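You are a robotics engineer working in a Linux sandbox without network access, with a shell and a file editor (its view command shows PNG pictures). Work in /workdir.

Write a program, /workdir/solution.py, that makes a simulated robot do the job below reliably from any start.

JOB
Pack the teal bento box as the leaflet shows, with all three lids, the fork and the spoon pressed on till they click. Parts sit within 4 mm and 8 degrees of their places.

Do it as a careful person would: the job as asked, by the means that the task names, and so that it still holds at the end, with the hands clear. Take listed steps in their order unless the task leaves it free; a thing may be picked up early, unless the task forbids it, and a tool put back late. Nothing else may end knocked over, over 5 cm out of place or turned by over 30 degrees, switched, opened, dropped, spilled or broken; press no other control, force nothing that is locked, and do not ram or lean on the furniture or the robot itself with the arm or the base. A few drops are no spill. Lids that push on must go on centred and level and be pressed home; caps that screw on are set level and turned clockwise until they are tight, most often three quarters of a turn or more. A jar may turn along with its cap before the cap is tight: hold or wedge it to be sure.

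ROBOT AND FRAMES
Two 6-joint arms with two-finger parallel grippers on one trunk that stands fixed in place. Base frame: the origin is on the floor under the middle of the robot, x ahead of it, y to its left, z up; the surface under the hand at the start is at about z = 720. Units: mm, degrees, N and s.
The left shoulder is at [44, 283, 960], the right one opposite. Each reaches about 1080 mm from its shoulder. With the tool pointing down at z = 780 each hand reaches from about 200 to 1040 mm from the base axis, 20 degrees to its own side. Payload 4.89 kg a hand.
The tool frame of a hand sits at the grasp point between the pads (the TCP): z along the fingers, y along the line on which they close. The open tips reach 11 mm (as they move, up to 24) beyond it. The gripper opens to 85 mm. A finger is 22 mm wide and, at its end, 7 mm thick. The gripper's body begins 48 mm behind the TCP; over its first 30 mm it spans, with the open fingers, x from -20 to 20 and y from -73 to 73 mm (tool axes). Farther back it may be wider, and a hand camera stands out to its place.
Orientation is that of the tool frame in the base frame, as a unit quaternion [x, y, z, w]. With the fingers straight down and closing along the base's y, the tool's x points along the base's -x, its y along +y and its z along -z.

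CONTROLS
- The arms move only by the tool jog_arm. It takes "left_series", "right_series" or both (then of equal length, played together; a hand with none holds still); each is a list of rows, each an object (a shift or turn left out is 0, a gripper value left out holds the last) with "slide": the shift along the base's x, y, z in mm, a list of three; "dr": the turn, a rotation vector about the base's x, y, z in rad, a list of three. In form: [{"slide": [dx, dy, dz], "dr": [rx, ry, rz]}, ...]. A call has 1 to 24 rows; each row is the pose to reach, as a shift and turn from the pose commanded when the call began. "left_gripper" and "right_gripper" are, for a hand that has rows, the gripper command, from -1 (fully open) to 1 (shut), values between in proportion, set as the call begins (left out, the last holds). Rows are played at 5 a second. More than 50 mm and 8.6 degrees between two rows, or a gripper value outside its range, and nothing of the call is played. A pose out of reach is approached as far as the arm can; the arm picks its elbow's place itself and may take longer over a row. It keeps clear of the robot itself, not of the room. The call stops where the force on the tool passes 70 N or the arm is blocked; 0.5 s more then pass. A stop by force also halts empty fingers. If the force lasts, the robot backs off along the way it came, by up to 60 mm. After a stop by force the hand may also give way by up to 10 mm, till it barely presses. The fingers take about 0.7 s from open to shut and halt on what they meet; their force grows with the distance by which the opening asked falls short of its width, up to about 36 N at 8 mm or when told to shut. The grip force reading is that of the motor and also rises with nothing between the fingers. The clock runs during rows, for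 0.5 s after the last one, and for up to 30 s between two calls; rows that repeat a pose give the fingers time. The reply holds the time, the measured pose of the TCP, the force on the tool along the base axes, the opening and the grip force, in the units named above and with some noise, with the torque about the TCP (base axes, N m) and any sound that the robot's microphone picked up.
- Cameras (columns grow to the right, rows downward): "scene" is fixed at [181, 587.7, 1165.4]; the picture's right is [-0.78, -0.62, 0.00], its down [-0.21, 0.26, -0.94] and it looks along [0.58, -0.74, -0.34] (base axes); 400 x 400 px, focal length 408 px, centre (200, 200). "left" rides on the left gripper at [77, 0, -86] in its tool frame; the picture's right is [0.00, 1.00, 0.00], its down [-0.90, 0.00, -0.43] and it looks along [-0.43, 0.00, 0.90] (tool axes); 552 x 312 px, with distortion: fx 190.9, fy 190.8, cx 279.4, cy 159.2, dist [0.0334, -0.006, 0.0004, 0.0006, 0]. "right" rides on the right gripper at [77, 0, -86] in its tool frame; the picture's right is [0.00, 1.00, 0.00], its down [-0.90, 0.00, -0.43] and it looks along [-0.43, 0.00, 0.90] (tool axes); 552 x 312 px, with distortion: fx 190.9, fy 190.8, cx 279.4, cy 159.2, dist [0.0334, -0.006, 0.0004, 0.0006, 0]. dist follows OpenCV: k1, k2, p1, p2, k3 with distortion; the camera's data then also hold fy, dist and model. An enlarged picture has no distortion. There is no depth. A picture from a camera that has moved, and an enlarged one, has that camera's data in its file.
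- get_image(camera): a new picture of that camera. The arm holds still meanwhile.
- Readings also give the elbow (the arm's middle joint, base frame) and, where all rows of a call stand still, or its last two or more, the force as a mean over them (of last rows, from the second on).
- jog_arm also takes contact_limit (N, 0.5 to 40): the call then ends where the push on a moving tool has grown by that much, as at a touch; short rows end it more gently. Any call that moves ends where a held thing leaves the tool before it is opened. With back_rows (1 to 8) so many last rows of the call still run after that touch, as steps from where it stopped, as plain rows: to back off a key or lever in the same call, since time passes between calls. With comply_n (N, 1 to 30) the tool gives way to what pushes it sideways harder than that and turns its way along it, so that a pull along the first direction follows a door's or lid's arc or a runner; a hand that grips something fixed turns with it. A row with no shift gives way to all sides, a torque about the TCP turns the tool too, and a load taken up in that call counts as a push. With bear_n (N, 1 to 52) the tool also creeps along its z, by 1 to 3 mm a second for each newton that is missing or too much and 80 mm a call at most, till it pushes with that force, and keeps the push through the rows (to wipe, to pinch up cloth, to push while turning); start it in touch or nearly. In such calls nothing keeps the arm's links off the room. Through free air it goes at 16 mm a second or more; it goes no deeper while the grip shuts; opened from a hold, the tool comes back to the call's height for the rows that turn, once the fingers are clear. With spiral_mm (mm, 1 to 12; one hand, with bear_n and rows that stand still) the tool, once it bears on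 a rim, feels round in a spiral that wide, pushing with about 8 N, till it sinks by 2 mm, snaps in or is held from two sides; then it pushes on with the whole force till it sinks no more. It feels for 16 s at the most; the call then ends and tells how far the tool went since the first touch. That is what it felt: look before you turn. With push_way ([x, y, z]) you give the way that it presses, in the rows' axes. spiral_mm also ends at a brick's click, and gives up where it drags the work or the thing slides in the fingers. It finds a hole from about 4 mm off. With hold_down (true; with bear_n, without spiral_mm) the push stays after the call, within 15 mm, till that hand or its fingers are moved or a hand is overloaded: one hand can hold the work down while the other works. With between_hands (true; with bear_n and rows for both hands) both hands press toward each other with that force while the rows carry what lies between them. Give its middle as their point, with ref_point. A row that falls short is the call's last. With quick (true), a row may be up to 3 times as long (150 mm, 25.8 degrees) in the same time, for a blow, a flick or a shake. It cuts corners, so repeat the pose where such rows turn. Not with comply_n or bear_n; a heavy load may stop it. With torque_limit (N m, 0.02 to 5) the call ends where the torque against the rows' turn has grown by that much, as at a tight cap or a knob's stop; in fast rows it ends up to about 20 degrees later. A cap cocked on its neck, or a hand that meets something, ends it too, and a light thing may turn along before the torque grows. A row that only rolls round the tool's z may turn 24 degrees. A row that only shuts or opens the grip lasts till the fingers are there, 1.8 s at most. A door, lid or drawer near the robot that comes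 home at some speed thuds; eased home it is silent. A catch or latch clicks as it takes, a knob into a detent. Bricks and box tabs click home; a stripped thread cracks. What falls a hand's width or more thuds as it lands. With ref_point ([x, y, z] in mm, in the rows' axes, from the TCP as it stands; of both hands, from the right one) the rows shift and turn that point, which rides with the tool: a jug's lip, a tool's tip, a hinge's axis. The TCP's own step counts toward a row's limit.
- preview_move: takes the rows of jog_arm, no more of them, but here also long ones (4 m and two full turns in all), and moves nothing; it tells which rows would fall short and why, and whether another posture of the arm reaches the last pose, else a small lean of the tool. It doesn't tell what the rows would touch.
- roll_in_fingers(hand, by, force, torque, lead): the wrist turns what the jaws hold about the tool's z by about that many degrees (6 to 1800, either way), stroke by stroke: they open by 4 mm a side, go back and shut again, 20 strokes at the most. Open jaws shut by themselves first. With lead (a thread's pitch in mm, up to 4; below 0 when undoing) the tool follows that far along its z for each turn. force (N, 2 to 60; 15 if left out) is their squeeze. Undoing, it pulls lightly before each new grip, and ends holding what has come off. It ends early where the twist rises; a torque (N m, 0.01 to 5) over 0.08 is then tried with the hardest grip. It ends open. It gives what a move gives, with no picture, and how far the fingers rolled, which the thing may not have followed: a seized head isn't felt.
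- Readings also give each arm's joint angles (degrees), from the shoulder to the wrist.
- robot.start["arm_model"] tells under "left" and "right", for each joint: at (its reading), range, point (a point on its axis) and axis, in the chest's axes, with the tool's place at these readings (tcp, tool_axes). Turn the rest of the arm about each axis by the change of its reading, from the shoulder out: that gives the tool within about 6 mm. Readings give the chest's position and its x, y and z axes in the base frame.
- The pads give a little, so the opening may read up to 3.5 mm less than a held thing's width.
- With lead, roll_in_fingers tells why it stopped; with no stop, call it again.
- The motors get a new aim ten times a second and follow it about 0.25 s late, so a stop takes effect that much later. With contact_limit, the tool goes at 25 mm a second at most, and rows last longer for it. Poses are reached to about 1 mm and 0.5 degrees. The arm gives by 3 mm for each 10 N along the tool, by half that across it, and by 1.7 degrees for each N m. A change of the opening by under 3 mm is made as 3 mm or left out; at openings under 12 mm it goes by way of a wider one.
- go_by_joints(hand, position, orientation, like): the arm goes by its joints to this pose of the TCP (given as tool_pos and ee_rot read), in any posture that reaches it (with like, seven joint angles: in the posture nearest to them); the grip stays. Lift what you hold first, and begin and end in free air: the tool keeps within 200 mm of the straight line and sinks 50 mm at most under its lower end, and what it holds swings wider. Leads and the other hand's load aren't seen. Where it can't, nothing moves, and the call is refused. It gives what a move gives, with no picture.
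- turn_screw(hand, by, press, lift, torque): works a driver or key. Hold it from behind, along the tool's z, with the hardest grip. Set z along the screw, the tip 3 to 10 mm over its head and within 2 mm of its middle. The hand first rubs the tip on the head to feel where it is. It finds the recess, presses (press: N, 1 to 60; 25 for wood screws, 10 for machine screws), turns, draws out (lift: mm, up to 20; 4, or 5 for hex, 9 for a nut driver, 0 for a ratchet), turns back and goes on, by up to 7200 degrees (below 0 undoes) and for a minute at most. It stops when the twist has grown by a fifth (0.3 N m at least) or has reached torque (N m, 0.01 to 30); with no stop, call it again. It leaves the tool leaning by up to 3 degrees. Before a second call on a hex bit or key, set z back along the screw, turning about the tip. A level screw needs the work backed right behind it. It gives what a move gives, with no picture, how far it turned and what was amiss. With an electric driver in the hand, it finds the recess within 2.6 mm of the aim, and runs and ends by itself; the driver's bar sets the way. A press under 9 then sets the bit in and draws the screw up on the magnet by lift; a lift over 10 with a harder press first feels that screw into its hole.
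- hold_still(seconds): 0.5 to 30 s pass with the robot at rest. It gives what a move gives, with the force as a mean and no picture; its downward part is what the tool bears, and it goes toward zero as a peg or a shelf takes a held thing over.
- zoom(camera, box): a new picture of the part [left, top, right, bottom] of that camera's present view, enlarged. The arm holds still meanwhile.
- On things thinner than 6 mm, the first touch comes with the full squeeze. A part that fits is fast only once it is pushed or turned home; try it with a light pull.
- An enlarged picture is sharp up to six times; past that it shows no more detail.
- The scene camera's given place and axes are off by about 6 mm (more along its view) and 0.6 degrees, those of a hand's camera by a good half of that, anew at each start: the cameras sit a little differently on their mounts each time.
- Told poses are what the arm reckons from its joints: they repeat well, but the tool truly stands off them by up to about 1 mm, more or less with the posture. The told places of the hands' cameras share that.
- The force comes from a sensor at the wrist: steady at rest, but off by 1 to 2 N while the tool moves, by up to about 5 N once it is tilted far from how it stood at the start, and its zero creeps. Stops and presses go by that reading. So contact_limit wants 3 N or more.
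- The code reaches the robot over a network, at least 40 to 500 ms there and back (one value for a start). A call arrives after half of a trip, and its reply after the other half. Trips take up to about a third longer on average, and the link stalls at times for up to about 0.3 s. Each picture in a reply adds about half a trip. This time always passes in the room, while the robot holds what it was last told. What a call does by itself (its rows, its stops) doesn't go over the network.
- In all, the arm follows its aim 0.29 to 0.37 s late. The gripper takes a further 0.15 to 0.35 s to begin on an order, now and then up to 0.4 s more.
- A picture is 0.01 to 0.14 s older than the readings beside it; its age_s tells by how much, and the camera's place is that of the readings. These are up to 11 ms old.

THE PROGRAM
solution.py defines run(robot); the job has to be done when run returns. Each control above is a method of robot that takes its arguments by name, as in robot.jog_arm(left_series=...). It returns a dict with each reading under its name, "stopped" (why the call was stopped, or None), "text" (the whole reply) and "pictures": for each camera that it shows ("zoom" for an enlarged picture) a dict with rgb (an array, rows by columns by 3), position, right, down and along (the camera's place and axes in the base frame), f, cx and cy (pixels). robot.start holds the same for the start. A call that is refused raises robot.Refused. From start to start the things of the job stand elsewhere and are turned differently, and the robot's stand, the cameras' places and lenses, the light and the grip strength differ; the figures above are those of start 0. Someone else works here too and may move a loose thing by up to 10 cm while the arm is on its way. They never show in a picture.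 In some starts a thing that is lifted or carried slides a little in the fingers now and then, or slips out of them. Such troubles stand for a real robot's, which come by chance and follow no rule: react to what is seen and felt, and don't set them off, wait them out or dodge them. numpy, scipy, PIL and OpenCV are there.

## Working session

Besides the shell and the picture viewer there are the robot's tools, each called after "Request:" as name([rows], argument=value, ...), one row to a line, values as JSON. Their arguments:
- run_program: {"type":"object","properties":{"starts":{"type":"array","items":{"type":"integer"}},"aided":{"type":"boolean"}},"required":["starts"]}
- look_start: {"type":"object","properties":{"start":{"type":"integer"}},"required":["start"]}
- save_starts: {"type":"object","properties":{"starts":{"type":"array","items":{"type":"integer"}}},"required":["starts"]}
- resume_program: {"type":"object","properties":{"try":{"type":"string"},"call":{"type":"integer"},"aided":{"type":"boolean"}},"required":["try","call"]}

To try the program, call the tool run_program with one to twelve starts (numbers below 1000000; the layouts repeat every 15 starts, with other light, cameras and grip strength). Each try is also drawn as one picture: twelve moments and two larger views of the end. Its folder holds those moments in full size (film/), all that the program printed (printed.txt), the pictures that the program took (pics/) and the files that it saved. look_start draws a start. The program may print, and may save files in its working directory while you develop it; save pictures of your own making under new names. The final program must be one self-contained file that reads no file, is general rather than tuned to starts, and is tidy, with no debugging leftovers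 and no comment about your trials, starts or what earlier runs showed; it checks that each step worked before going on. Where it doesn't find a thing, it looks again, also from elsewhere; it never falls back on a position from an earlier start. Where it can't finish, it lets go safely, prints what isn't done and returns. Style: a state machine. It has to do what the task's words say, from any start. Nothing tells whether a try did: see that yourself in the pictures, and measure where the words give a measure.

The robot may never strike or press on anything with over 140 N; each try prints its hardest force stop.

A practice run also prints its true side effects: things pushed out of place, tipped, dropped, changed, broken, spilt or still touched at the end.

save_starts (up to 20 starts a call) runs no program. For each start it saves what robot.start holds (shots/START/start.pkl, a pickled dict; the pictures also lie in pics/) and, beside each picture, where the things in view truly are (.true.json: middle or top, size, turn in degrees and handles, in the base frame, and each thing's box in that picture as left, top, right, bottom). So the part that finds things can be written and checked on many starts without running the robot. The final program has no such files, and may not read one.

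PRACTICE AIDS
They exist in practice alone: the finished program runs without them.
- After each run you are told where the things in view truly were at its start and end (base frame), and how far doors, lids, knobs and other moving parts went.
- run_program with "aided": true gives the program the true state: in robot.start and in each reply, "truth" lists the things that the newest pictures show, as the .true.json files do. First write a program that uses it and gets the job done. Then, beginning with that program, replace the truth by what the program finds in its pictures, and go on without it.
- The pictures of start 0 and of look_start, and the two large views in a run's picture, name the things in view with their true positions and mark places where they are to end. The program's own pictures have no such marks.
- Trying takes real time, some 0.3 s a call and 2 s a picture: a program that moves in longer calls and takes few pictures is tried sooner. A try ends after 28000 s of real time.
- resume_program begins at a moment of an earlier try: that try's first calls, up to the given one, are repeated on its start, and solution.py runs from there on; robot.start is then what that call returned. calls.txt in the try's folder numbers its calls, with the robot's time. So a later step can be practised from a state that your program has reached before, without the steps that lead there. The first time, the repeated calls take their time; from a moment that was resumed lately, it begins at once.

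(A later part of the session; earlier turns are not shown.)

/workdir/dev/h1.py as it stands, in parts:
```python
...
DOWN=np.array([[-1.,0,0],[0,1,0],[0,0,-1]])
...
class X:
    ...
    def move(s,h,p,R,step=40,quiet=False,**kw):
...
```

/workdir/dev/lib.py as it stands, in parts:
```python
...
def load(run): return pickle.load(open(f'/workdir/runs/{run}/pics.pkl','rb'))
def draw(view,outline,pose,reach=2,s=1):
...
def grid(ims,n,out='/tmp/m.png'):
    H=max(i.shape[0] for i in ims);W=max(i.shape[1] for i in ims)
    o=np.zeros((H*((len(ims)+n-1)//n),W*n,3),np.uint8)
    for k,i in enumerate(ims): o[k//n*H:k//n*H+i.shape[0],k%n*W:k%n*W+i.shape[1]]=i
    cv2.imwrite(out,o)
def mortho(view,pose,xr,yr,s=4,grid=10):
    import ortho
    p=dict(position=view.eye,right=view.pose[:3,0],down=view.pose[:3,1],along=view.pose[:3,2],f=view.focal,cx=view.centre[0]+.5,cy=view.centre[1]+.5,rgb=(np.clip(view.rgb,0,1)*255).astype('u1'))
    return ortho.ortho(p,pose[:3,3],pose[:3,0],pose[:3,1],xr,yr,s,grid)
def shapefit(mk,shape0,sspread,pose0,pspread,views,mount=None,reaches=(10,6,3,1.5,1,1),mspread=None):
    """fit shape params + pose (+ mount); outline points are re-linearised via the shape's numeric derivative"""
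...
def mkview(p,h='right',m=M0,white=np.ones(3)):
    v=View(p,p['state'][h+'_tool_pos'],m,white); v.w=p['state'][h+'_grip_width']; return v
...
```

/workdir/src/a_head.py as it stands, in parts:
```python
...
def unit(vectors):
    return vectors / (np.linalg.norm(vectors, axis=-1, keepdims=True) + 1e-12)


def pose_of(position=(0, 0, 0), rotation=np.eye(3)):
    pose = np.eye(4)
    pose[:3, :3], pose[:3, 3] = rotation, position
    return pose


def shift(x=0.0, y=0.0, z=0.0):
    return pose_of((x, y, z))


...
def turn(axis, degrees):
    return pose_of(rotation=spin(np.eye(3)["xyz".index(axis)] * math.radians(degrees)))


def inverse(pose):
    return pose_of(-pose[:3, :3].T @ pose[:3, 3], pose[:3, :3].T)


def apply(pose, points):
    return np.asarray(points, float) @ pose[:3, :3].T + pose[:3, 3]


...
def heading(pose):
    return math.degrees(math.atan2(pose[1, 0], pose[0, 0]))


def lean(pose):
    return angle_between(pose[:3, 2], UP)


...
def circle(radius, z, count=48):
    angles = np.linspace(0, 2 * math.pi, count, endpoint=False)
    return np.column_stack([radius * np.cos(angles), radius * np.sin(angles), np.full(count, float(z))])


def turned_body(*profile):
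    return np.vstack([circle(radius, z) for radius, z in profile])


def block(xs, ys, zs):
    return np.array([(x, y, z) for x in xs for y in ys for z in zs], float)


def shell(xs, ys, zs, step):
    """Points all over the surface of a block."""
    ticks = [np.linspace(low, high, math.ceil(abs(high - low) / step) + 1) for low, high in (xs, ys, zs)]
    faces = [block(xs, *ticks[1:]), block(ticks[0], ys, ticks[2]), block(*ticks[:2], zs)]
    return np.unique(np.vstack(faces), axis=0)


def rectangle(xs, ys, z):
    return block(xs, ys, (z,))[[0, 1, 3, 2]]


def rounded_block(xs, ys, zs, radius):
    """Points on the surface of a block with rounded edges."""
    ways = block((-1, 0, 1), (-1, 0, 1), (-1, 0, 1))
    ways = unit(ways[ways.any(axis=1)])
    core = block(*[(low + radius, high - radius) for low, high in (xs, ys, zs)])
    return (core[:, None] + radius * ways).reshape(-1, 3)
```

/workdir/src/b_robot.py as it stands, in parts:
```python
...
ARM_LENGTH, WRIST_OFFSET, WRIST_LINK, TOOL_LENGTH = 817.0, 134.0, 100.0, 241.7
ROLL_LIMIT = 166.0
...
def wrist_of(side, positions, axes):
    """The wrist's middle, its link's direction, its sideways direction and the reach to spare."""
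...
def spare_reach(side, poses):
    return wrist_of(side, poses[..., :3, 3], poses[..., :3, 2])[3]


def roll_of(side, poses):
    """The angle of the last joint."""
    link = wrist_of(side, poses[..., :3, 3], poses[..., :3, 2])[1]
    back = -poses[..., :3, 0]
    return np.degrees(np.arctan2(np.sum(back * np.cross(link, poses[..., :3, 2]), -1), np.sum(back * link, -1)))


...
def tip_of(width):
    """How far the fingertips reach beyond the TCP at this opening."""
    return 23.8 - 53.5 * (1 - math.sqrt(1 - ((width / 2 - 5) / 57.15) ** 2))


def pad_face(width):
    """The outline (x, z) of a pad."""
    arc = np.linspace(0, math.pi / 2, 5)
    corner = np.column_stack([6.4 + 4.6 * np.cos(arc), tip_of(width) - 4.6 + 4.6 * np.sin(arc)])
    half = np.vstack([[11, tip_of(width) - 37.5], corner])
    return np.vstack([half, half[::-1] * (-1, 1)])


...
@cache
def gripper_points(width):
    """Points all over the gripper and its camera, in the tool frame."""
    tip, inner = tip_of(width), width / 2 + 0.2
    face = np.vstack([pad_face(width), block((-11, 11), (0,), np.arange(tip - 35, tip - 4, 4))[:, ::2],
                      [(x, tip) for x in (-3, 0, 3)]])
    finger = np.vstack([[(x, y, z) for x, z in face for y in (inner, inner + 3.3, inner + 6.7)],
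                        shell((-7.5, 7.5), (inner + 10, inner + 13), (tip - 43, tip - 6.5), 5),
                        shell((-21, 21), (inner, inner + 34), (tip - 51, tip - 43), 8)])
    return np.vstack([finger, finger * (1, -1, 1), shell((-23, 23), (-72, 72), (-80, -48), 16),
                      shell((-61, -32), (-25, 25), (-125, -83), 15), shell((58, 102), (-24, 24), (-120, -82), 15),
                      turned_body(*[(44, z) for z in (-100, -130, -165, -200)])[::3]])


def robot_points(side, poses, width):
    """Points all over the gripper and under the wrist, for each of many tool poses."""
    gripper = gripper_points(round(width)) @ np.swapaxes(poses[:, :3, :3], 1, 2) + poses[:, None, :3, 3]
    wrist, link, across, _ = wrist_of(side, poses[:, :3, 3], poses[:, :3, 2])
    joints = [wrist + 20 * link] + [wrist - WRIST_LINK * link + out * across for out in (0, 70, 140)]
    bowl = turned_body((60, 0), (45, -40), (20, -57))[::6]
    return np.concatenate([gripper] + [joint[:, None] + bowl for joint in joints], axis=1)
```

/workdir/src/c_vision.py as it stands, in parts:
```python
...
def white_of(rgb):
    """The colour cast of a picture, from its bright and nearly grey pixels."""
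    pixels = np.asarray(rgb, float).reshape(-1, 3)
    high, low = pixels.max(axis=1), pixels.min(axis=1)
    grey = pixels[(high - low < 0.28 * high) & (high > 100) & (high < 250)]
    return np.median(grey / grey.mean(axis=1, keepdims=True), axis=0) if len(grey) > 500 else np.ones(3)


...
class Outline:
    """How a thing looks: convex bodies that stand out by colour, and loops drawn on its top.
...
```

```bash
cd /workdir && cat > dev/g8.py <<'E'
import sys; sys.path.insert(0,'/workdir/dev')
from lib import *
P=load('008_start0'); W=white_of(P['b4']['rgb'])
V={k:mkview(p,white=W) for k,p in P.items() if k not in('hf','hg','hs')}
L=pickle.load(open('/tmp/L0.pkl','rb'))@turn('z',90)
vs=[V[k] for k in 'l0 l1 l2 l3'.split()]
for s0 in([64,-50,27,17],[61.5,-50,24.5,17]):
  mk=lambda a,c,b,h: Outline(('lime',),[],[rectangle((-a,a),(c-b,c+b),h)],shade=1)
  print(shapefit(mk,s0,[2,2,2,3],L,[.01]*3+[1e-5]*3,vs,reaches=(1.2,1,1,.7,.7,.7))[1:])
def vert(y): return L@pose_of([0,y,0],np.array([[1,0,0],[0,0,1],[0,-1,0.]]))
ims=[mortho(V['f1'],vert(-77.5),(-125,-40),(-30,5),8,5),mortho(V['f1'],vert(-83),(-125,-40),(-30,5),8,5)]
for col,x,k in(('orange',697,'fork'),('pink',637,'spoon')):
  def mk(a,b,w,h,r,z0,z1,hw,e):
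    if k=='fork': head=np.array([(x,s*y,z) for x,y in((-25.5,6.5),(-35,hw),(e,hw)) for s in(1,-1) for z in(z0,z1)])
    else: head=np.vstack([circle(1,0)*((-25.5-e)/2,hw,0)+((e-25.5)/2,0,z1),circle(1,0)*(10,7,0)+(-44,0,z0)])
    return Outline((col,),[rounded_block((a,b),(-w,w),(0,h),r),head])
  po,sh,_,r=shapefit(mk,[-25.5,63,6.5,9,1.5,2,6 if k=='fork' else 8,11 if k=='fork' else 13,-63],[.01,.01,1,1,1,2,2,1,1],shift(x,-456,737)@turn('z',90),[2,2,.01,1e-5,1e-5,.01],[V[q] for q in('f0','f1','l2','l3')],reaches=(2,2,1.5,1,1,.7))
  print(k,po[:3,3],heading(po),sh,r); ims.append(draw(V['f1'],mk(*sh),po,1))
grid(ims,2)
E
python dev/g8.py
```

```text
(array([ 64.25, -49.11,  27.43,  16.47]), array([], dtype=float64), (np.float64(0.1035619541813717), 564, 566))
(array([ 61.71, -49.14,  24.66,  16.6 ]), array([], dtype=float64), (np.float64(0.07498557868706084), 534, 534))
fork [ 697.34 -455.26  737.  ] 89.9968561020733 [-25.5   63.     6.44   9.47   3.2    4.23   6.22  10.6  -62.59] (np.float64(0.1043507357206061), 551, 560)
spoon [ 637.23 -455.24  737.  ] 90.05487010296387 [-25.5   63.     6.41   9.03   2.81   2.     8.93  13.18 -63.44] (np.float64(0.06745549134976815), 609, 627)
```

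View /tmp/m.png

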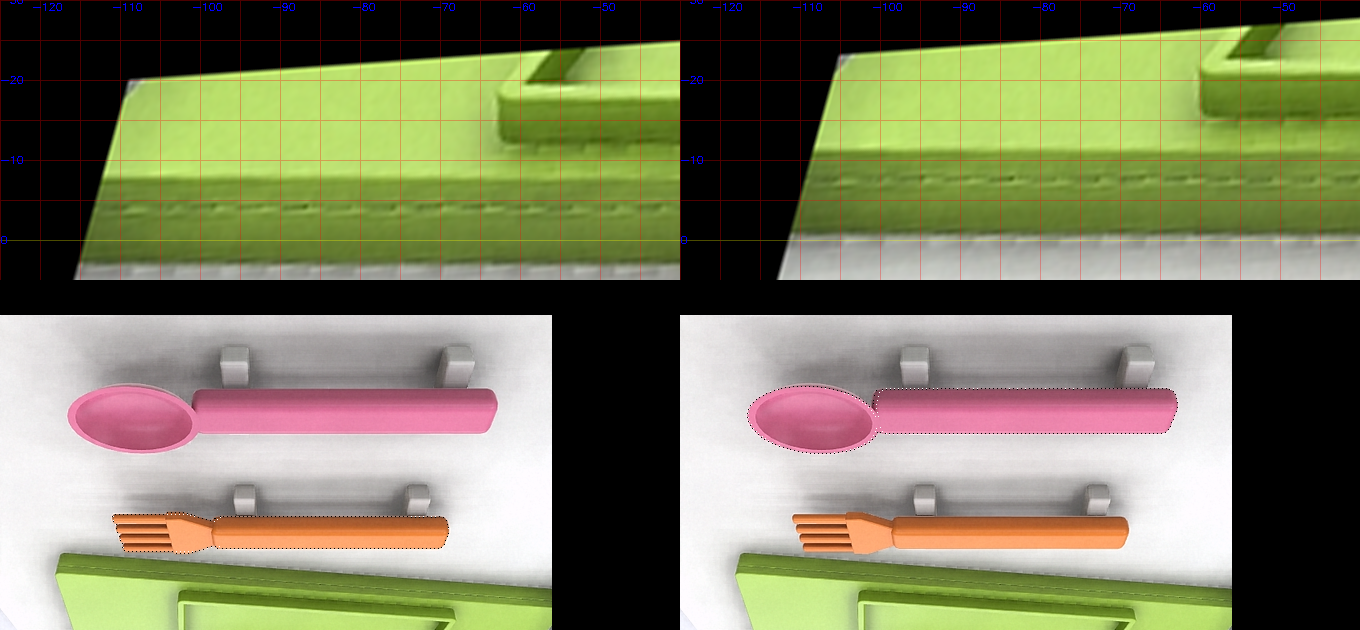

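```bash
cd /workdir && cat > src/d_parts.py <<'E'


# ---------------------------------------------------------------------------------------------
# The box and its parts. Each rests on its own z = 0, with its long side along x.
# ---------------------------------------------------------------------------------------------

TABLE_Z, BOARD_Z = 720.0, 729.0
FLOOR, RIM = 3.0, 48.0
SEAT_X, SEAT_Y, SLOT_Y = 37.0, 75.0, 37.0
BOX = Outline(("teal",), [block((-78.8, 78.8), (-113.8, 113.8), (0, RIM))])


def frame_walls(half_x, half_y, thickness, zs):
    return ([block((-half_x, half_x), (side * half_y, side * (half_y - thickness)), zs) for side in (1, -1)]
            + [block((side * half_x, side * (half_x - thickness)), (-half_y, half_y), zs) for side in (1, -1)])


def fixtures():
    """What stands fast on the board with the box, as convex bodies in the box's frame."""
    ribs = [block((x * 68, x * 76), (y * 31, y * 43), (0, 40)) for x in (1, -1) for y in (1, -1)]
    rests = [block((-176, -84), (y - 5, y + 5), (0, 8)) for y in (-289, -225)]
    racks = [block((x - 9, x + 9), (352, 403), (0, 12)) for x in (-25, 65)]
    holder = block((-165, -135), (-5, 85), (0, 23))
    floor = block((-79, 79), (-114, 114), (0, 8))
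    return [floor, holder] + frame_walls(79, 114, 3, (0, RIM)) + ribs + rests + racks


@dataclass
class Hold:
    """Where the jaws, closing along y, take a resting thing.

    They meet faces that lie `width` apart and end at height `top`, at one of the `stations`
    along x, and reach down to height `low`.
    """
    width: float
    low: float
    top: float
    stations: tuple = (0,)


@dataclass(eq=False)
class Kind:
    """A sort of part. It looks the same after each of its `turns` about z.

    A round one may also lie on its side, and is then taken by `lying`, with x along its axis.
    """
    name: str
    outline: Outline
    hold: Hold
    turns: tuple = (0,)
    lying: Hold = None
    solids: list = None

    def __post_init__(self):
        self.solids = self.solids or self.outline.bodies
        self.points = np.vstack(self.solids)
        self.height = float(self.points[:, 2].max())
        self.middle = (self.points.min(axis=0) + self.points.max(axis=0)) / 2
        self.radius = float(np.linalg.norm(self.points - self.middle, axis=1).max())


ROUND = tuple(range(0, 360, 15))


def pot(name, colour):
    outline = Outline((colour,), [turned_body((23.4, 21.5), (23.4, 28.3))], [circle(20.5, 28.3)])
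    return Kind(name, outline, Hold(47, 16, 28), ROUND, Hold(47, 13, 34, (24,)),
                [turned_body((21, 0), (23.5, 21), (23.5, 28.3))])


def cup(name, *colours):
    body = turned_body((20.3, 0), (24, 25.4))
    return Kind(name, Outline(colours, [body]), Hold(47.5, 13, 25), ROUND, Hold(47.5, 13, 34, (21,)),
                [body, turned_body((19, 25), (17, 36))])


def cutlery(name, colour, head):
    handle = rounded_block((-25.5, 63), (-6.45, 6.45), (0, 9.2), 3)
    return Kind(name, Outline((colour,), [handle, head]), Hold(13, -1.5, 8, (13, 5, 22)))


def big_lid():
    plate = block((-117.8, 117.8), (-82.8, 82.8), (0, 10.8))
    tray = [wall + (0, -TRAY_Y, 0) for wall in frame_walls(64.3, 27.4, 2.7, (11, 16.6))]
    clips = [block((x - 4, x + 4), (y - 10.5, y + 10.5), (11, 25)) for x in (-18, 46) for y in (FORK_Y, SPOON_Y)]
    outline = Outline(("lime",), [plate], [rectangle((-61.7, 61.7), (-TRAY_Y - 24.7, -TRAY_Y + 24.7), 16.6)])
    return Kind("big lid", outline, Hold(12, 15, 34, (0, 15, -15, 30, -30)),
                solids=[plate, block((-45, 45), (-6, 6), (11, 35))] + tray + clips)


TRAY_Y, FORK_Y, SPOON_Y = 49.1, 32.0, 64.0
DIVIDER = Kind("divider", Outline(("lime",), [block((-75, 75), (-1.5, 1.5), (0, 36))]),
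               Hold(3, 19, 36, (0, 15, -15, 30, -30, 42, -42)), (0, 180))
PEPPER_POT, TOFU_POT = pot("pepper pot", "pepper"), pot("tofu pot", "tofu")
POT_LID = Kind("pot lid", Outline(("purple",), [turned_body((26.9, 0), (26.9, 9))]), Hold(54, 1.5, 9), ROUND)
CARROT_CUP, BROCCOLI_CUP = cup("carrot cup", "yellow", "orange"), cup("broccoli cup", "green")
WRAP = Kind("wrap", Outline(("warm",), [turned_body((20.8, 0), (20.9, 25.5))]), Hold(42, 10, 25), ROUND,
            Hold(42, 11, 32, (15,)))
PICK = Kind("pick", Outline(("red",), [turned_body((6.35, 21.3), (6.35, 32.4), (4.4, 35)),
                                       turned_body((0.65, 0), (1.75, 5.6), (1.75, 22))]),
            Hold(12.7, 23, 33), ROUND, Hold(12.7, 1.2, 9, (29,)))
BIG_LID = big_lid()
ICE_PACK = Kind("ice pack", Outline(("blue",), [rounded_block((-60, 60), (-22.9, 22.9), (0, 17.8), 3.2)]),
                Hold(46, 7.5, 16, (0, 15, -15, 30, -30)), (0, 180))
FORK = cutlery("fork", "orange", np.array([(x, side * y, z) for x, y in ((-25.5, 6.5), (-35, 10.6), (-62.6, 10.6))
                                           for side in (1, -1) for z in (4, 6.3)]))
SPOON = cutlery("spoon", "pink", np.vstack([circle(1, 9) * (19, 13.1, 1), circle(1, 2) * (10, 7, 1)]) - (44.4, 0, 0))


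@dataclass(eq=False)
class Thing:
    """One part, where it was last seen."""
    kind: Kind
    pose: np.ndarray
    packed: bool = False

    @property
    def middle(self):
        return apply(self.pose, self.kind.middle)

    def bodies(self):
        return [apply(self.pose, solid) for solid in self.kind.solids]


def laid_down(kind):
    """The pose of a round thing that lies on its side at the origin, its top toward +x."""
    return shift(z=kind.lying.width / 2) @ turn("y", 90)


def resting_frame(kind, pose):
    """The frame that the thing rests in, and how it is held there."""
    if kind.lying is None or lean(pose) < 55:
        return pose, kind.hold
    axis = pose[:3, 2]
    across = unit(np.cross(UP, axis))
    frame = pose_of(pose[:3, 3], np.column_stack([axis, across, np.cross(axis, across)]))
    return frame @ shift(z=-kind.lying.width / 2), kind.lying
E
cat > src/e_plan.py <<'E'


# ---------------------------------------------------------------------------------------------
# Planning
# ---------------------------------------------------------------------------------------------

HOVER = 45.0
TILTS = (0, 8, -8, 16, -16, 24, -24, 32, -32, 40, -40, 48, -48, 56, -56)
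# Free room beside the fingers in mm, and what it costs to have no more than that.
ROOM_COSTS = {1: 14.0, 2: 5.0, 4: 2.0, 7: 0.7, 12: 0.0}


class Terrain:
    """The heights of all that stands on the table, on a grid of 1 mm around the box."""

    CORNER, SIZE = np.array([-520, -720]), (920, 1440)

    def __init__(self, box, things):
        self.origin = box[:2, 3] + self.CORNER
        x, y = np.ogrid[:self.SIZE[0], :self.SIZE[1]]
        x, y = x + self.CORNER[0], y + self.CORNER[1]
        leaflet = np.where(np.abs(y) < 250, np.minimum((x - 150) * 2.6, 320), 0)
        neighbours = np.where(np.abs(y) > 520, 130, 0)
        self.heights = (TABLE_Z + np.maximum(np.maximum(leaflet, neighbours), 0)).astype(np.float32)
        board = block((-205, 125), (-420, 420), (0,))
        for body in [apply(box, solid) for solid in [board] + fixtures()]:
            self.raise_to(body)
        for thing in things:
            for body in thing.bodies():
                self.raise_to(body)
        self.grown = {}

    def raise_to(self, body):
        corners = cv2.convexHull(np.round(body[:, 1::-1] - self.origin[::-1]).astype(np.int32))
        mask = cv2.fillConvexPoly(np.zeros(self.SIZE, np.uint8), corners, 1)
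        np.maximum(self.heights, np.float32(body[:, 2].max()), out=self.heights, where=mask > 0)

    def above(self, points, room=0):
        """How far each point lies above the highest thing within `room` mm of it."""
        if room not in self.grown:
            disc = cv2.getStructuringElement(cv2.MORPH_ELLIPSE, (2 * room + 1, 2 * room + 1))
            self.grown[room] = cv2.dilate(self.heights, disc)
        cells = np.clip(np.round(points[..., :2] - self.origin).astype(int), 0, np.array(self.SIZE) - 1)
        return points[..., 2] - self.grown[room][cells[..., 0], cells[..., 1]]

    def shows(self, points, eye):
        """Which points can be seen from the eye."""
        rays = points[:, None] + np.arange(2, 130, 1.5)[:, None] * unit(eye - points)[:, None]
        return self.above(rays, 1).min(axis=1) > -1.5


@cache
def jaw_pose(width, low, top, tilt):
    """The tool pose, tilted about y, whose pads reach down to `low` and meet the faces at x = 0."""
    pose = turn("y", tilt) @ DOWN
    pose[2, 3] = low - apply(pose, np.insert(pad_face(width), 1, 0, axis=1))[:, 2].min()
    pad = apply(pose, block(np.linspace(-10, 10, 21), (0,), tip_of(width) - np.arange(1, 36)))
    pose[0, 3] = -pad[pad[:, 2] <= top, 0].mean()
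    return pose


def grasps_of(kind, pose):
    """Tool poses in the thing's own frame that take it as it now rests, their costs, and the width."""
    frame, hold = resting_frame(kind, pose)
    turns = ROUND if hold is kind.hold and kind.turns is ROUND else (0, 180)
    options = [(inverse(pose) @ frame @ shift(x=station) @ turn("z", about)
                @ jaw_pose(hold.width, hold.low, hold.top, tilt), abs(station - hold.stations[0]) / 15)
               for station in hold.stations for about in turns for tilt in TILTS]
    grasps, costs = zip(*options)
    return np.array(grasps), np.array(costs), hold.width


def opening_for(width, room):
    return max(width + 5 + min(room - 1, 9), 14)


def rate_poses(side, poses, width, terrain):
    """For each tool pose: what it costs to go down to it with open jaws, and the room around them."""
    _, first, back = np.unique(np.round(poses.reshape(-1, 16), 2) + 0.0, axis=0, return_index=True,
                               return_inverse=True)
    poses = poses[first]
    reach = np.minimum(spare_reach(side, poses), spare_reach(side, shift(z=HOVER) @ poses))
    roll = np.abs(roll_of(side, poses))
    tilt = np.degrees(np.arccos(np.clip(-poses[:, 2, 2], -1, 1)))
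    costs, rooms = np.full(len(poses), np.inf), np.zeros(len(poses), int)
    able = np.flatnonzero((reach > 5) & (roll < ROLL_LIMIT) & (tilt < 62))
    points = robot_points(side, poses[able], opening_for(width, 1))
    for room, cost in ROOM_COSTS.items():
        free = terrain.above(points, room).min(axis=1, initial=np.inf) > 0.5
        able, points = able[free], points[free]
        costs[able], rooms[able] = cost, room
    costs += (tilt / 22) ** 2 + np.maximum(40 - reach, 0) / 10 + (roll / 170) ** 2
    return costs[back.ravel()], rooms[back.ravel()]


@dataclass
class Move:
    """One hand's way of taking a thing and setting it down at `place`."""
    cost: float
    side: int
    grasp: np.ndarray
    width: float
    room: int
    place: np.ndarray
    staged: bool = False


def plan_direct(kind, pose, place, sides, terrain):
    """The best single move of a thing from its pose to the place, or None."""
    grasps, base, width = grasps_of(kind, pose)
    places = np.array([place @ turn("z", about) for about in kind.turns])
    moves = []
    for side in sides:
        taking, rooms = rate_poses(side, pose @ grasps, width, terrain)
        usable = np.flatnonzero(np.isfinite(taking))
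        if len(usable) == 0:
            continue
        setting = rate_poses(side, (places[:, None] @ grasps[usable]).reshape(-1, 4, 4), width, terrain)[0]
        total = setting.reshape(len(places), -1) + (taking + base)[usable]
        about, choice = np.unravel_index(np.argmin(total), total.shape)
        if np.isfinite(total[about, choice]):
            best = usable[choice]
            moves.append(Move(total[about, choice], side, grasps[best], width, rooms[best], places[about]))
    return min(moves, key=lambda move: move.cost, default=None)


def free_spots(kind, box, terrain, count=7):
    """Level, roomy spots on the board that lie apart from each other."""
    bare = (np.abs(terrain.heights - box[2, 3]) < 0.5).astype(np.uint8)
    room = np.minimum(cv2.distanceTransform(bare, cv2.DIST_L2, 5), kind.radius + 45)
    spots = []
    while len(spots) < count and room.max() > kind.radius + 4:
        row, column = np.unravel_index(np.argmax(room), room.shape)
        spots.append(shift(*(terrain.origin + (row, column)), box[2, 3]))
        cv2.circle(room, (int(column), int(row)), 70, 0, -1)
    return spots


def staging_places(kind, box, terrain):
    """Poses on the board in which the thing may be set down between two moves."""
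    if kind is PICK:
        rests = [turn("z", about) @ shift(x=-kind.middle[2]) @ laid_down(kind) for about in range(0, 360, 60)]
    elif kind.turns is ROUND:
        rests = [np.eye(4)]
    else:
        rests = [turn("z", about) for about in range(0, 360 // len(kind.turns), 45)]
    return [] if kind is DIVIDER else [spot @ rest for spot in free_spots(kind, box, terrain) for rest in rests]


def plan_move(kind, pose, place, box, terrain, sides=(1, -1)):
    """The best next move toward the place: straight there, or by way of a free spot on the board."""
    best = plan_direct(kind, pose, place, sides, terrain)
    if best is not None and best.cost < 13:
        return best
    onward = [(plan_direct(kind, spot, place, (1, -1), terrain), spot) for spot in staging_places(kind, box, terrain)]
    for second, spot in sorted((pair for pair in onward if pair[0]), key=lambda pair: pair[0].cost)[:10]:
        first = plan_direct(kind, pose, spot, sides, terrain)
        if first is not None:
            first.cost, first.staged = max(first.cost, second.cost) + 4 + 0.2 * min(first.cost, second.cost), True
            best = first if best is None or first.cost < best.cost else best
    return best
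E
cat > dev/t1.py <<'E'
import sys,json,time; sys.path.insert(0,'/workdir/dev')
from lib import *
NAMES={'divider':DIVIDER,'tofu':TOFU_POT,'pepper':PEPPER_POT,'pot lid':POT_LID,'carrot':CARROT_CUP,'broccoli':BROCCOLI_CUP,'wrap':WRAP,'pick':PICK,'bento lid':BIG_LID,'ice':ICE_PACK,'fork':FORK,'spoon':SPOON}
def layout(s):
    T={}
    for f in glob.glob(f'shots/{s}/pics/*.true.json'):
        d=json.load(open(f)); d=d if isinstance(d,list) else d.get('things',d)
        for t in d: T[(t['name'],tuple(t.get('centre',t.get('top',()))))]=t
    th=[]
    for t in T.values():
        k=[v for n,v in NAMES.items() if n in t['name']]
        if not k or 'pusher' in t['name']: continue
        k=k[0]; c=np.array(t['centre']); y=t['yaw']
        if k is DIVIDER: R=turn('z',y+90)
        elif k is PICK: R=turn('z',y-90)@turn('y',90)
        elif k is BIG_LID: R=turn('z',y+180)
        elif k in(FORK,SPOON): R=turn('z',y+180)
        else: R=turn('z',y)
        p=shift(*c)@R@shift(*-k.middle)
        if k is not PICK and t['tilt']>2: p[2,3]=729
        if k is PICK: p[2,3]=(735.35 if c[2]>730 else 726.35)
        elif k not in (FORK,SPOON): p[2,3]=729 if p[2,3]>724 else 720
        th.append(Thing(k,p))
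    f=[t for t in th if t.kind is FORK]
    d=[t for t in th if t.kind is DIVIDER]
    B=shift(f[0].middle[0]+100,f[0].middle[1]+276,729) if f else shift(d[0].middle[0]-20,min(t.middle[1] for t in d)-360,729)
    return B,th
if __name__=='__main__':
  for s in map(int,sys.argv[1:]):
    B,th=layout(s); L=B@shift(z=40)@turn('z',90)
    S=[(DIVIDER,B@shift(0,-37,3)),(DIVIDER,B@shift(0,37,3)),(PEPPER_POT,B@shift(37,-75,3)),(TOFU_POT,B@shift(-37,-75,3)),(POT_LID,B@shift(37,-75,24.3)),(POT_LID,B@shift(-37,-75,24.3)),(CARROT_CUP,B@shift(37,0,3)),(BROCCOLI_CUP,B@shift(-37,0,3)),(WRAP,B@shift(37,75,3)),(WRAP,B@shift(-37,75,3)),(PICK,B@shift(37,75,15)),(PICK,B@shift(-37,75,15)),(BIG_LID,L),(ICE_PACK,L@shift(0,-49,11)),(FORK,L@shift(-1,32,15)),(SPOON,L@shift(-1,64,15))]
    out=[];t0=time.time()
    for k,pl in S:
        c=[t for t in th if t.kind is k and not t.packed]
        if not c: out.append(k.name[:5]+':?'); th.append(Thing(k,pl,True)); continue
        ms=[(plan_move(k,t.pose,pl,B,Terrain(B,[o for o in th if o is not t])),t) for t in c]
        ms=[m for m in ms if m[0]]
        if not ms: out.append(k.name[:5]+':NONE'); t=c[0]
        else:
            m,t=min(ms,key=lambda m:m[0].cost)
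            out.append('%s:%s%.0f%s/%.0f'%(k.name[:5],'LR'[m.side<0],m.cost,'s'*m.staged,lean(m.place@m.grasp@DOWN)))
        t.pose=pl;t.packed=True
    print(s,B[:2,3],'%.0fs'%(time.time()-t0),' '.join(out),flush=True)
E
python dev/t1.py 0 1 2 3 4 5 6 7 8 9 10 11 12 13 14
```

```text
0 [ 797. -180.] 8s divid:R3/24 divid:L1/16 peppe:L9s/8 tofu :L9s/8 pot l:NONE pot l:NONE carro:R5/0 brocc:R7/0 wrap:R2/0 wrap:L2/0 pick:R11/50 pick:L13s/0 big l:R0/0 ice p:R6/0 fork:R6/0 spoon:R6/0
1 [ 847. -130.] 8s divid:L4/24 divid:L1/16 peppe:L9s/16 tofu :L9s/16 pot l:NONE pot l:NONE carro:R5/0 brocc:L9s/0 wrap:R4/0 wrap:L3/0 pick:R12/58 pick:L12s/0 big l:R1/0 ice p:R6/8 fork:R6/0 spoon:R6/0
2 [797. -30.] 6s divid:L0/8 divid:L0/0 peppe:L7/8 tofu :L5/0 pot l:NONE pot l:NONE carro:L6/0 brocc:L5/0 wrap:L2/0 wrap:L2/0 pick:L8/42 pick:NONE big l:R0/0 ice p:R5/0 fork:R6/0 spoon:R6/0
3 [797. -80.] 5s divid:L0/8 divid:L0/0 peppe:L9s/0 tofu :L5/8 pot l:NONE pot l:NONE carro:R9/0 brocc:L5/0 wrap:R2/0 wrap:L2/0 pick:L9/42 pick:R10/42 big l:R1/0 ice p:R5/0 fork:R6/0 spoon:R6/0
4 [847. -30.] 7s divid:L1/16 divid:L0/8 peppe:L9s/8 tofu :L5/8 pot l:NONE pot l:NONE carro:L12s/0 brocc:L5/0 wrap:L4/0 wrap:L2/0 pick:R9/42 pick:NONE big l:R1/0 ice p:R8/16 fork:R6/0 spoon:R6/0
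5 [897. -80.] 7s divid:L5/24 divid:L2/16 peppe:L11s/24 tofu :L10s/24 pot l:NONE pot l:NONE carro:R20/8 brocc:L17/8 wrap:R8/24 wrap:R4/0 pick:R9/42 pick:NONE big l:R2/16 ice p:R12/24 fork:R6/8 spoon:R6/0
6 [ 897. -180.] 6s divid:R11/32 divid:L6/32 peppe:R5/8 tofu :R5/0 pot l:NONE pot l:NONE carro:L12s/0 brocc:L9s/8 wrap:R6/16 wrap:R6/8 pick:R9/42 pick:NONE big l:R1/0 ice p:R9/16 fork:R6/0 spoon:R6/0
7 [ 897. -130.] 5s divid:L8/32 divid:L4/24 peppe:L12s/24 tofu :L12s/24 pot l:NONE pot l:NONE carro:L19s/16 brocc:L10s/0 wrap:R6/16 wrap:R6/16 pick:R9/42 pick:R12/50 big l:R1/8 ice p:R10/24 fork:R6/0 spoon:R6/0
8 [797. -30.] 5s divid:L0/8 divid:L0/8 peppe:R5/0 tofu :L5/8 pot l:NONE pot l:NONE carro:L6/0 brocc:L5/0 wrap:L2/0 wrap:L2/0 pick:L9/42 pick:R14s/0 big l:R0/0 ice p:R5/0 fork:R6/0 spoon:R6/0
9 [897. -30.] 6s divid:L3/24 divid:L1/16 peppe:L13s/24 tofu :L10s/24 pot l:NONE pot l:NONE carro:NONE brocc:L10s/8 wrap:L7/16 wrap:L2/0 pick:L11/50 pick:L10/50 big l:NONE ice p:R16/32 fork:R7/16 spoon:R6/0
10 [847. -30.] 5s divid:L1/16 divid:L0/8 peppe:L9s/8 tofu :L6/8 pot l:NONE pot l:NONE carro:L12s/0 brocc:L5/0 wrap:L4/0 wrap:L2/0 pick:L8/42 pick:R9/42 big l:R0/8 ice p:R11/0 fork:R6/0 spoon:R6/0
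11 [897. -80.] 7s divid:L5/24 divid:L2/16 peppe:L11s/8 tofu :L10s/24 pot l:NONE pot l:NONE carro:R20/8 brocc:L9s/0 wrap:R8/24 wrap:R4/0 pick:L13s/0 pick:NONE big l:R2/16 ice p:R12/24 fork:R6/8 spoon:R6/0
12 [797. -30.] 6s divid:L0/8 divid:L0/0 peppe:L7/8 tofu :L5/0 pot l:NONE pot l:NONE carro:R5/0 brocc:L5/0 wrap:L2/0 wrap:L2/0 pick:L12s/0 pick:NONE big l:R0/0 ice p:R6/0 fork:R6/0 spoon:R6/0
13 [ 797. -130.] 7s divid:L2/16 divid:L0/8 peppe:L9s/8 tofu :L7/8 pot l:NONE pot l:NONE carro:R5/0 brocc:L6/0 wrap:R4/0 wrap:L2/0 pick:L13s/0 pick:NONE big l:R0/0 ice p:R5/0 fork:R6/0 spoon:R6/0
14 [797.  20.] 4s divid:L0/0 divid:L0/0 peppe:L5/8 tofu :L5/8 pot l:NONE pot l:NONE carro:L5/0 brocc:L5/0 wrap:L2/0 wrap:L2/0 pick:R9/42 pick:? big l:R0/0 ice p:L5/8 fork:R6/0 spoon:L6/0
```

```bash
cd /workdir && python - <<'E'
s=open('src/b_robot.py').read()
i=s.index('@cache\ndef gripper_points')
s=s[:i]+'''@cache
def gripper_balls(width):
    """Balls (x, y, z, radius) that make up the gripper and its camera, in the tool frame."""
    tip, inner = tip_of(width), width / 2 + 0.2
    face = np.vstack([pad_face(width), block((-11, 11), (0,), np.arange(tip - 33, tip - 4, 5))[:, ::2],
                      [(x, tip) for x in (-3, 0, 3)]])
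    pad = np.array([(x, y, z) for x, z in face for y in (inner, inner + 3.3, inner + 6.7)])
    backing = np.vstack([block((-7.5, 7.5), (inner + 13,), np.arange(tip - 42, tip - 7, 4)),
                         block(np.linspace(-7.5, 7.5, 6), (inner + 10, inner + 13), (tip - 6.5,))])
    knuckle = shell((-15, 15), (inner + 4, inner + 28), (tip - 55, tip - 49), 8)
    groups = [(np.vstack([pad, backing]) * (1, side, 1), 0) for side in (1, -1)]
    groups += [(knuckle * (1, side, 1), 5) for side in (1, -1)]
    groups += [(shell((-12, 12), (-62, 62), (-72, -58), 16), 11), (shell((-49, -40), (-16, 16), (-117, -95), 16), 11),
               (shell((70, 90), (-14, 14), (-112, -95), 15), 12), (block((0,), (0,), range(-220, -120, 19)), 44)]
    return np.vstack([np.insert(points, 3, radius, axis=1) for points, radius in groups])


def robot_balls(side, poses, width):
    """The balls of the gripper and the wrist in the base frame, for each of many tool poses."""
    balls = np.repeat(gripper_balls(round(width, 1))[None], len(poses), axis=0)
    balls[..., :3] = balls[..., :3] @ np.swapaxes(poses[:, :3, :3], 1, 2) + poses[:, None, :3, 3]
    wrist, link, across, _ = wrist_of(side, poses[:, :3, 3], poses[:, :3, 2])
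    joints = [wrist + 20 * link] + [wrist - WRIST_LINK * link + out * across for out in (0, 70, 140)]
    return np.concatenate([balls, np.insert(np.stack(joints, axis=1), 3, 58, axis=2)], axis=1)
'''
open('src/b_robot.py','w').write(s)

s=open('src/e_plan.py').read()
i=s.index('# Free room beside'); j=s.index('@cache\ndef jaw_pose')
s=s[:i]+'''AMPLE_ROOM = 14.0
# How much wider than a thing the jaws stand at the least, to take it and to let it go.
TAKING_GAP, LEAVING_GAP = 5.0, 3.5


class Prism:
    """The space under a convex body."""

    def __init__(self, body):
        corners = cv2.convexHull(body[:, :2].astype(np.float32))
        corners = cv2.approxPolyDP(corners, 0.2, True)[:, 0].astype(float)
        normals = unit(np.roll(corners, -1, axis=0) - corners)[:, ::-1] * (1, -1)
        self.normals = normals * np.sign(normals[0] @ (corners[0] - corners.mean(axis=0)))
        self.offsets = np.sum(self.normals * corners, axis=1)
        self.low, self.high, self.top = corners.min(axis=0), corners.max(axis=0), body[:, 2].max()

    def near(self, balls, reach):
        """The numbers of the balls that come within `reach` of it from the side, and their distances."""
        x, y, _, radius = balls.T
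        reach = reach + radius
        index = np.flatnonzero((x > self.low[0] - reach) & (x < self.high[0] + reach)
                               & (y > self.low[1] - reach) & (y < self.high[1] + reach))
        return index, (balls[index, :2] @ self.normals.T - self.offsets).max(axis=1) - radius[index]


class Terrain:
    """All that stands on and around the table."""

    def __init__(self, box, things):
        ground = [block((-1500, 1500), (-1500, 1500), (TABLE_Z - BOARD_Z,)), block(*BOARD, (0,))]
        neighbours = [block((-400, 600), (side * 520, side * 1200), (120,)) for side in (1, -1)]
        leaflet = [block((148 + 0.38 * z, 600), (-240, 240), (z + 60,)) for z in range(0, 300, 60)]
        bodies = [apply(box, body) for body in ground + neighbours + leaflet + fixtures()]
        self.prisms = [Prism(body) for body in bodies + [body for thing in things for body in thing.bodies()]]

    def room(self, balls, ample=AMPLE_ROOM):
        """How far each ball (x, y, z, radius) is, sideways, from all that reaches up to it."""
        flat = balls.reshape(-1, 4)
        order = np.argsort(flat[:, 2] - flat[:, 3])
        flat = np.asfortranarray(flat[order])
        bottoms, room = flat[:, 2] - flat[:, 3], np.full(len(flat), ample)
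        for prism in self.prisms:
            index, gaps = prism.near(flat[:np.searchsorted(bottoms, prism.top + 0.5)], ample)
            room[order[index]] = np.minimum(room[order[index]], gaps)
        return room.reshape(balls.shape[:-1])

    def lift_for(self, balls, room):
        """How far the balls must rise to pass over all that lies within `room` of them."""
        flat = np.asfortranarray(balls.reshape(-1, 4))
        lift = -np.inf
        for prism in self.prisms:
            index, gaps = prism.near(flat, room)
            close = flat[index[gaps < room]]
            lift = max(lift, np.max(prism.top - close[:, 2] + close[:, 3], initial=-np.inf))
        return lift

    def shows(self, points, eye):
        """Which points can be seen from the eye."""
        rays = points[:, None] + np.arange(2, 120, 2.0)[:, None] * unit(eye - points)[:, None]
        return self.room(np.insert(rays + 2 * UP, 3, 0, axis=2), 1.0).min(axis=1) > 0.5


'''+s[j:]
i=s.index('def opening_for'); j=s.index('@dataclass\nclass Move')
s=s[:i]+'''def rate_poses(side, poses, opening, terrain):
    """For each tool pose: what it costs to go down to it with the jaws so open, and the room around them."""
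    _, first, back = np.unique(np.round(poses.reshape(-1, 16) + 1e-4, 2) + 0.0, axis=0, return_index=True,
                               return_inverse=True)
    poses = poses[first]
    reach = np.minimum(spare_reach(side, poses), spare_reach(side, shift(z=HOVER) @ poses))
    roll = np.abs(roll_of(side, poses))
    tilt = np.degrees(np.arccos(np.clip(-poses[:, 2, 2], -1, 1)))
    able = (reach > 5) & (roll < ROLL_LIMIT) & (tilt < 62)
    rooms = np.zeros(len(poses))
    rooms[able] = terrain.room(robot_balls(side, poses[able], max(opening, 14))).min(axis=1)
    costs = 12 / np.maximum(rooms + 0.5, 0.5) + (tilt / 22) ** 2 + np.maximum(35 - reach, 0) / 10 + (roll / 170) ** 2
    return np.where(rooms > 0.2, costs, np.inf)[back.ravel()], rooms[back.ravel()]


'''+s[j:]
s=s.replace("room: int","room: float")
s=s.replace("pose @ grasps, width, terrain)","pose @ grasps, width + TAKING_GAP, terrain)")
s=s.replace("""        setting = rate_poses(side, (places[:, None] @ grasps[usable]).reshape(-1, 4, 4), width, terrain)[0]
""","""        tools = (places[:, None] @ grasps[usable]).reshape(-1, 4, 4)
        setting = rate_poses(side, tools, width + LEAVING_GAP, terrain)[0]
""")
s=s.replace("turns = ROUND if hold","turns = ROUND[::3] if hold")
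i=s.index('def free_spots'); j=s.index('def staging_places')
s=s[:i]+'''def free_spots(kind, box, terrain, count=6):
    """Roomy spots on the board that lie apart from each other."""
    (front, back), (right, left) = BOARD
    edge = 0.7 * kind.radius + 12
    spots = apply(box, block(np.arange(front + edge, back - edge, 10), np.arange(right + edge, left - edge, 10), (0,)))
    room = terrain.room(np.insert(spots + UP, 3, 0, axis=1), kind.radius + 45)
    chosen = []
    while len(chosen) < count and room.max() > kind.radius + 3:
        spot = spots[np.argmax(room - 0.01 * np.abs(spots[:, 1]))]
        chosen.append(shift(*spot))
        room[np.linalg.norm(spots - spot, axis=1) < 70] = 0
    return chosen


'''+s[j:]
s=s.replace("best.cost < 13","best.cost < 16")
open('src/e_plan.py','w').write(s)
s=open('src/d_parts.py').read()
s=s.replace("ROUND = tuple(range(0, 360, 15))","ROUND = tuple(range(0, 360, 5))")
s=s.replace("FLOOR, RIM =","BOARD = (-205, 125), (-420, 420)\nFLOOR, RIM =")
open('src/d_parts.py','w').write(s)
s=open('dev/t1.py').read()
s=s.replace("t.pose=pl;t.packed=True","t.pose=pl@shift(z=-8*(k is PICK));t.packed=True")
s=s.replace("lean(m.place@m.grasp@DOWN)))","lean(m.place@m.grasp@DOWN))+'/%.1f'%rate_poses(m.side,(m.place@m.grasp)[None],m.width+LEAVING_GAP,Terrain(B,[o for o in th if o is not t]))[1][0])")
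open('dev/t1.py','w').write(s)
E
(python dev/t1.py 0 1 2 3 4 5 6 7 > /tmp/a.txt &  python dev/t1.py 8 9 10 11 12 13 14 > /tmp/b.txt; wait); cat /tmp/a.txt /tmp/b.txt
```

```text
0 [ 797. -180.] 4s divid:R4/24/14.0 divid:L3/16/14.0 peppe:R5/16/4.3 tofu :L8/16/2.4 pot l:R6/0/2.0 pot l:R7/8/1.9 carro:R3/0/4.2 brocc:R4/0/4.3 wrap:R3/0/6.4 wrap:R3/0/6.6 pick:R11/50/8.0 pick:R15s/0/14.0 big l:R2/0/14.0 ice p:R4/0/5.0 fork:R4/0/4.5 spoon:R4/0/4.1
1 [ 847. -130.] 4s divid:L6/24/14.0 divid:L3/16/14.0 peppe:R7/24/3.7 tofu :L8/16/2.4 pot l:R6/0/2.0 pot l:R7/8/1.9 carro:R3/0/4.2 brocc:L6/8/2.7 wrap:R3/8/6.0 wrap:L3/0/6.4 pick:R11/50/13.7 pick:L15s/0/14.0 big l:R2/0/14.0 ice p:R4/8/5.0 fork:R4/0/4.5 spoon:R4/0/4.1
2 [797. -30.] 3s divid:L2/0/14.0 divid:L2/0/14.0 peppe:L4/16/4.3 tofu :L3/0/4.7 pot l:R6/0/2.0 pot l:L6/0/2.0 carro:L4/8/3.5 brocc:L3/0/4.3 wrap:L3/0/6.6 wrap:R3/0/6.6 pick:L10/42/14.0 pick:NONE big l:R2/0/14.0 ice p:R3/0/5.0 fork:R4/0/4.5 spoon:R4/0/4.1
3 [797. -80.] 2s divid:L2/8/14.0 divid:L2/0/14.0 peppe:L5/16/4.3 tofu :L4/8/3.2 pot l:R6/0/2.0 pot l:R6/0/2.0 carro:R4/8/3.5 brocc:L3/0/4.3 wrap:L3/0/6.6 wrap:R3/0/6.6 pick:L10/42/14.0 pick:R11/50/13.9 big l:R2/0/14.0 ice p:R3/0/5.0 fork:R4/0/4.5 spoon:R4/0/4.1
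4 [847. -30.] 3s divid:L3/16/14.0 divid:L2/8/14.0 peppe:L6/24/3.7 tofu :L4/8/3.2 pot l:R6/0/2.0 pot l:L9/0/2.0 carro:L6/16/2.8 brocc:L3/0/4.3 wrap:L3/8/5.0 wrap:L3/0/6.4 pick:R10/42/14.0 pick:NONE big l:R2/0/14.0 ice p:R6/16/5.0 fork:R4/0/4.5 spoon:R4/0/4.1
5 [897. -80.] 2s divid:L6/24/14.0 divid:L4/16/14.0 peppe:L16/40/1.7 tofu :L12/24/0.9 pot l:R7/8/1.9 pot l:R13/16/1.7 carro:R6/16/2.8 brocc:L7/8/2.7 wrap:R6/24/4.8 wrap:R4/8/4.5 pick:R11/42/14.0 pick:NONE big l:R3/16/14.0 ice p:R10/24/5.0 fork:R4/0/4.5 spoon:R4/0/4.1
6 [ 897. -180.] 3s divid:R12/32/10.3 divid:L8/24/13.0 peppe:R4/0/4.7 tofu :R3/0/4.7 pot l:R6/0/2.0 pot l:L12s/32/14.0 carro:R5/8/3.5 brocc:R6/16/2.8 wrap:R4/8/6.0 wrap:R4/8/6.0 pick:R10/42/14.0 pick:NONE big l:R2/0/14.0 ice p:R6/16/5.0 fork:R4/0/4.5 spoon:R4/0/4.1
7 [ 897. -130.] 2s divid:L9/32/14.0 divid:L5/24/14.0 peppe:R11/32/3.0 tofu :L10s/24/14.0 pot l:R6/8/1.9 pot l:R7/8/1.9 carro:R6/16/2.8 brocc:R9/24/2.8 wrap:R4/16/4.9 wrap:L4/8/4.5 pick:R10/42/14.0 pick:R11/50/10.4 big l:R2/8/14.0 ice p:R8/24/5.0 fork:R4/0/4.5 spoon:R4/0/4.1
8 [797. -30.] 2s divid:L2/0/14.0 divid:L2/0/14.0 peppe:R3/0/4.7 tofu :L4/8/4.2 pot l:R6/0/2.0 pot l:L6/0/2.0 carro:L4/8/3.5 brocc:L3/0/4.3 wrap:L3/0/6.6 wrap:L3/0/6.4 pick:L10/42/13.8 pick:L13/42/14.0 big l:R2/0/14.0 ice p:R3/0/5.0 fork:R4/0/4.5 spoon:R4/0/4.1
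9 [897. -30.] 1s divid:L4/24/14.0 divid:L3/16/14.0 peppe:L10/32/3.0 tofu :L7/16/2.4 pot l:R11/16/1.7 pot l:L13/16/0.6 carro:L8/24/2.8 brocc:L5/8/2.7 wrap:L5/16/3.9 wrap:L3/0/6.4 pick:L11/50/8.0 pick:L10/50/10.4 big l:NONE ice p:R13/32/5.0 fork:R4/8/4.5 spoon:R4/0/4.1
10 [847. -30.] 2s divid:L3/16/14.0 divid:L2/8/14.0 peppe:L6/24/3.7 tofu :L4/8/3.2 pot l:R6/0/2.0 pot l:R6/0/2.0 carro:L6/16/2.8 brocc:L3/0/4.3 wrap:L3/8/5.0 wrap:L3/0/6.4 pick:L10/42/14.0 pick:R10/50/14.0 big l:R2/0/14.0 ice p:R7/16/5.0 fork:R4/0/4.5 spoon:R4/0/4.1
11 [897. -80.] 3s divid:L6/24/14.0 divid:L4/16/14.0 peppe:R6/24/3.7 tofu :L12/24/0.9 pot l:R6/8/1.9 pot l:R6/0/2.0 carro:R6/16/2.8 brocc:L7/8/2.7 wrap:R6/24/4.8 wrap:L4/8/4.5 pick:L15s/0/14.0 pick:NONE big l:R3/16/14.0 ice p:R10/24/5.0 fork:R4/0/4.5 spoon:R4/0/4.1
12 [797. -30.] 4s divid:L2/0/14.0 divid:L2/0/14.0 peppe:L4/16/4.3 tofu :L3/0/4.7 pot l:R6/0/2.0 pot l:L6/0/2.0 carro:R3/0/4.2 brocc:L3/0/4.3 wrap:L3/0/6.6 wrap:R3/0/6.6 pick:L14s/0/14.0 pick:NONE big l:R2/0/14.0 ice p:R3/0/5.0 fork:R4/0/4.5 spoon:R4/0/4.1
13 [ 797. -130.] 3s divid:L3/16/14.0 divid:L2/8/14.0 peppe:R6/24/3.7 tofu :L6/8/3.2 pot l:R6/0/2.0 pot l:R6/0/2.0 carro:R3/0/4.2 brocc:L4/0/4.3 wrap:R3/8/6.0 wrap:L3/0/6.4 pick:L14/50/8.0 pick:NONE big l:R2/0/14.0 ice p:R3/0/5.0 fork:R4/0/4.5 spoon:R4/0/4.1
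14 [797.  20.] 2s divid:L2/0/14.0 divid:L2/0/14.0 peppe:L4/8/4.2 tofu :L5/8/4.2 pot l:R6/0/2.0 pot l:L6/0/2.0 carro:L3/0/4.2 brocc:L3/0/4.3 wrap:L3/0/6.6 wrap:L3/0/6.4 pick:R11/42/14.0 pick:? big l:R2/0/14.0 ice p:L3/0/5.0 fork:R4/0/4.5 spoon:L4/0/4.1
```

```bash
cd /workdir && cat > dev/t2.py <<'E'
import sys; sys.path.insert(0,'/workdir/dev')
from t1 import *
ims=[]
for s in (2,4,5,6,11,12,13,9):
    B,th=layout(s)
    keep=[t for t in th if t.kind in(PICK,BIG_LID,ICE_PACK,FORK,SPOON)]
    im=np.full((480,960,3),255,'u1')
    px=lambda p:np.round(np.c_[480-(p[:,1]-B[1,3]),220-(p[:,0]-B[0,3])]).astype('i4')
    for b in [apply(B,b) for b in fixtures()+[block(*BOARD,(0,))]]: cv2.polylines(im,[cv2.convexHull(px(b))],True,(90,90,90))
    for t in keep:
        for b in t.bodies(): cv2.polylines(im,[cv2.convexHull(px(b))],True,(0,0,255) if t.kind is PICK else (0,130,0))
        if t.kind is PICK or s==9 and t.kind is BIG_LID:
            T=Terrain(B,[o for o in keep if o is not t]); g,_,w=grasps_of(t.kind,t.pose)
            print(s,t.kind.name,t.middle-B[:3,3],[np.round([rate_poses(sd,t.pose@g,w+5,T)[0].min(),rate_poses(sd,t.pose@g,w+5,T)[1].max()],1) for sd in(1,-1)])
    cv2.putText(im,str(s),(10,30),0,1,(0,0,0)); ims.append(cv2.resize(im,None,fx=.8,fy=.8,interpolation=cv2.INTER_AREA))
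grid(ims,2)
E
python dev/t2.py
```

```text
2 pick [-91.   348.     6.35] [array([ 0.8, 14. ]), array([ 4.5, 14. ])]
2 pick [ -19.   -134.      6.35] [array([inf,  0.]), array([inf,  0.])]
4 pick [-118.     84.      6.35] [array([ inf, -2.7]), array([inf,  0.])]
4 pick [-200.   -126.      6.35] [array([ 0.9, 14. ]), array([ 0.8, 14. ])]
5 pick [-89.   178.     6.35] [array([ 0.8, 14. ]), array([ 1., 14.])]
5 pick [-116.    -30.      6.35] [array([inf,  0.]), array([inf, -4.])]
6 pick [  22.   -141.      6.35] [array([inf,  0.]), array([inf,  0.])]
6 pick [-144.    282.      6.35] [array([ 1., 14.]), array([ 1., 14.])]
11 pick [-123.    382.      6.35] [array([ 0.9, 14. ]), array([inf,  0.])]
11 pick [ -61.   -140.      6.35] [array([inf,  0.]), array([ inf, -1.2])]
12 pick [-15.   220.     6.35] [array([ 0.8, 14. ]), array([ 2.1, 14. ])]
12 pick [-101.   -100.      6.35] [array([inf,  0.]), array([ inf, -3.5])]
13 pick [ 24.   185.     6.35] [array([ 1., 14.]), array([ 0.9, 14. ])]
13 pick [-213.    308.     -2.65] [array([  inf, -13.8]), array([inf,  0.])]
9 pick [-205.    174.      6.35] [array([ 0.9, 13.8]), array([ 1., 14.])]
9 pick [-204.    127.      6.35] [array([ 0.9, 14. ]), array([ 0.9, 14. ])]
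9 big lid [  73.  -357.    17.5] [array([inf,  0.]), array([ 0.9, 14. ])]
```

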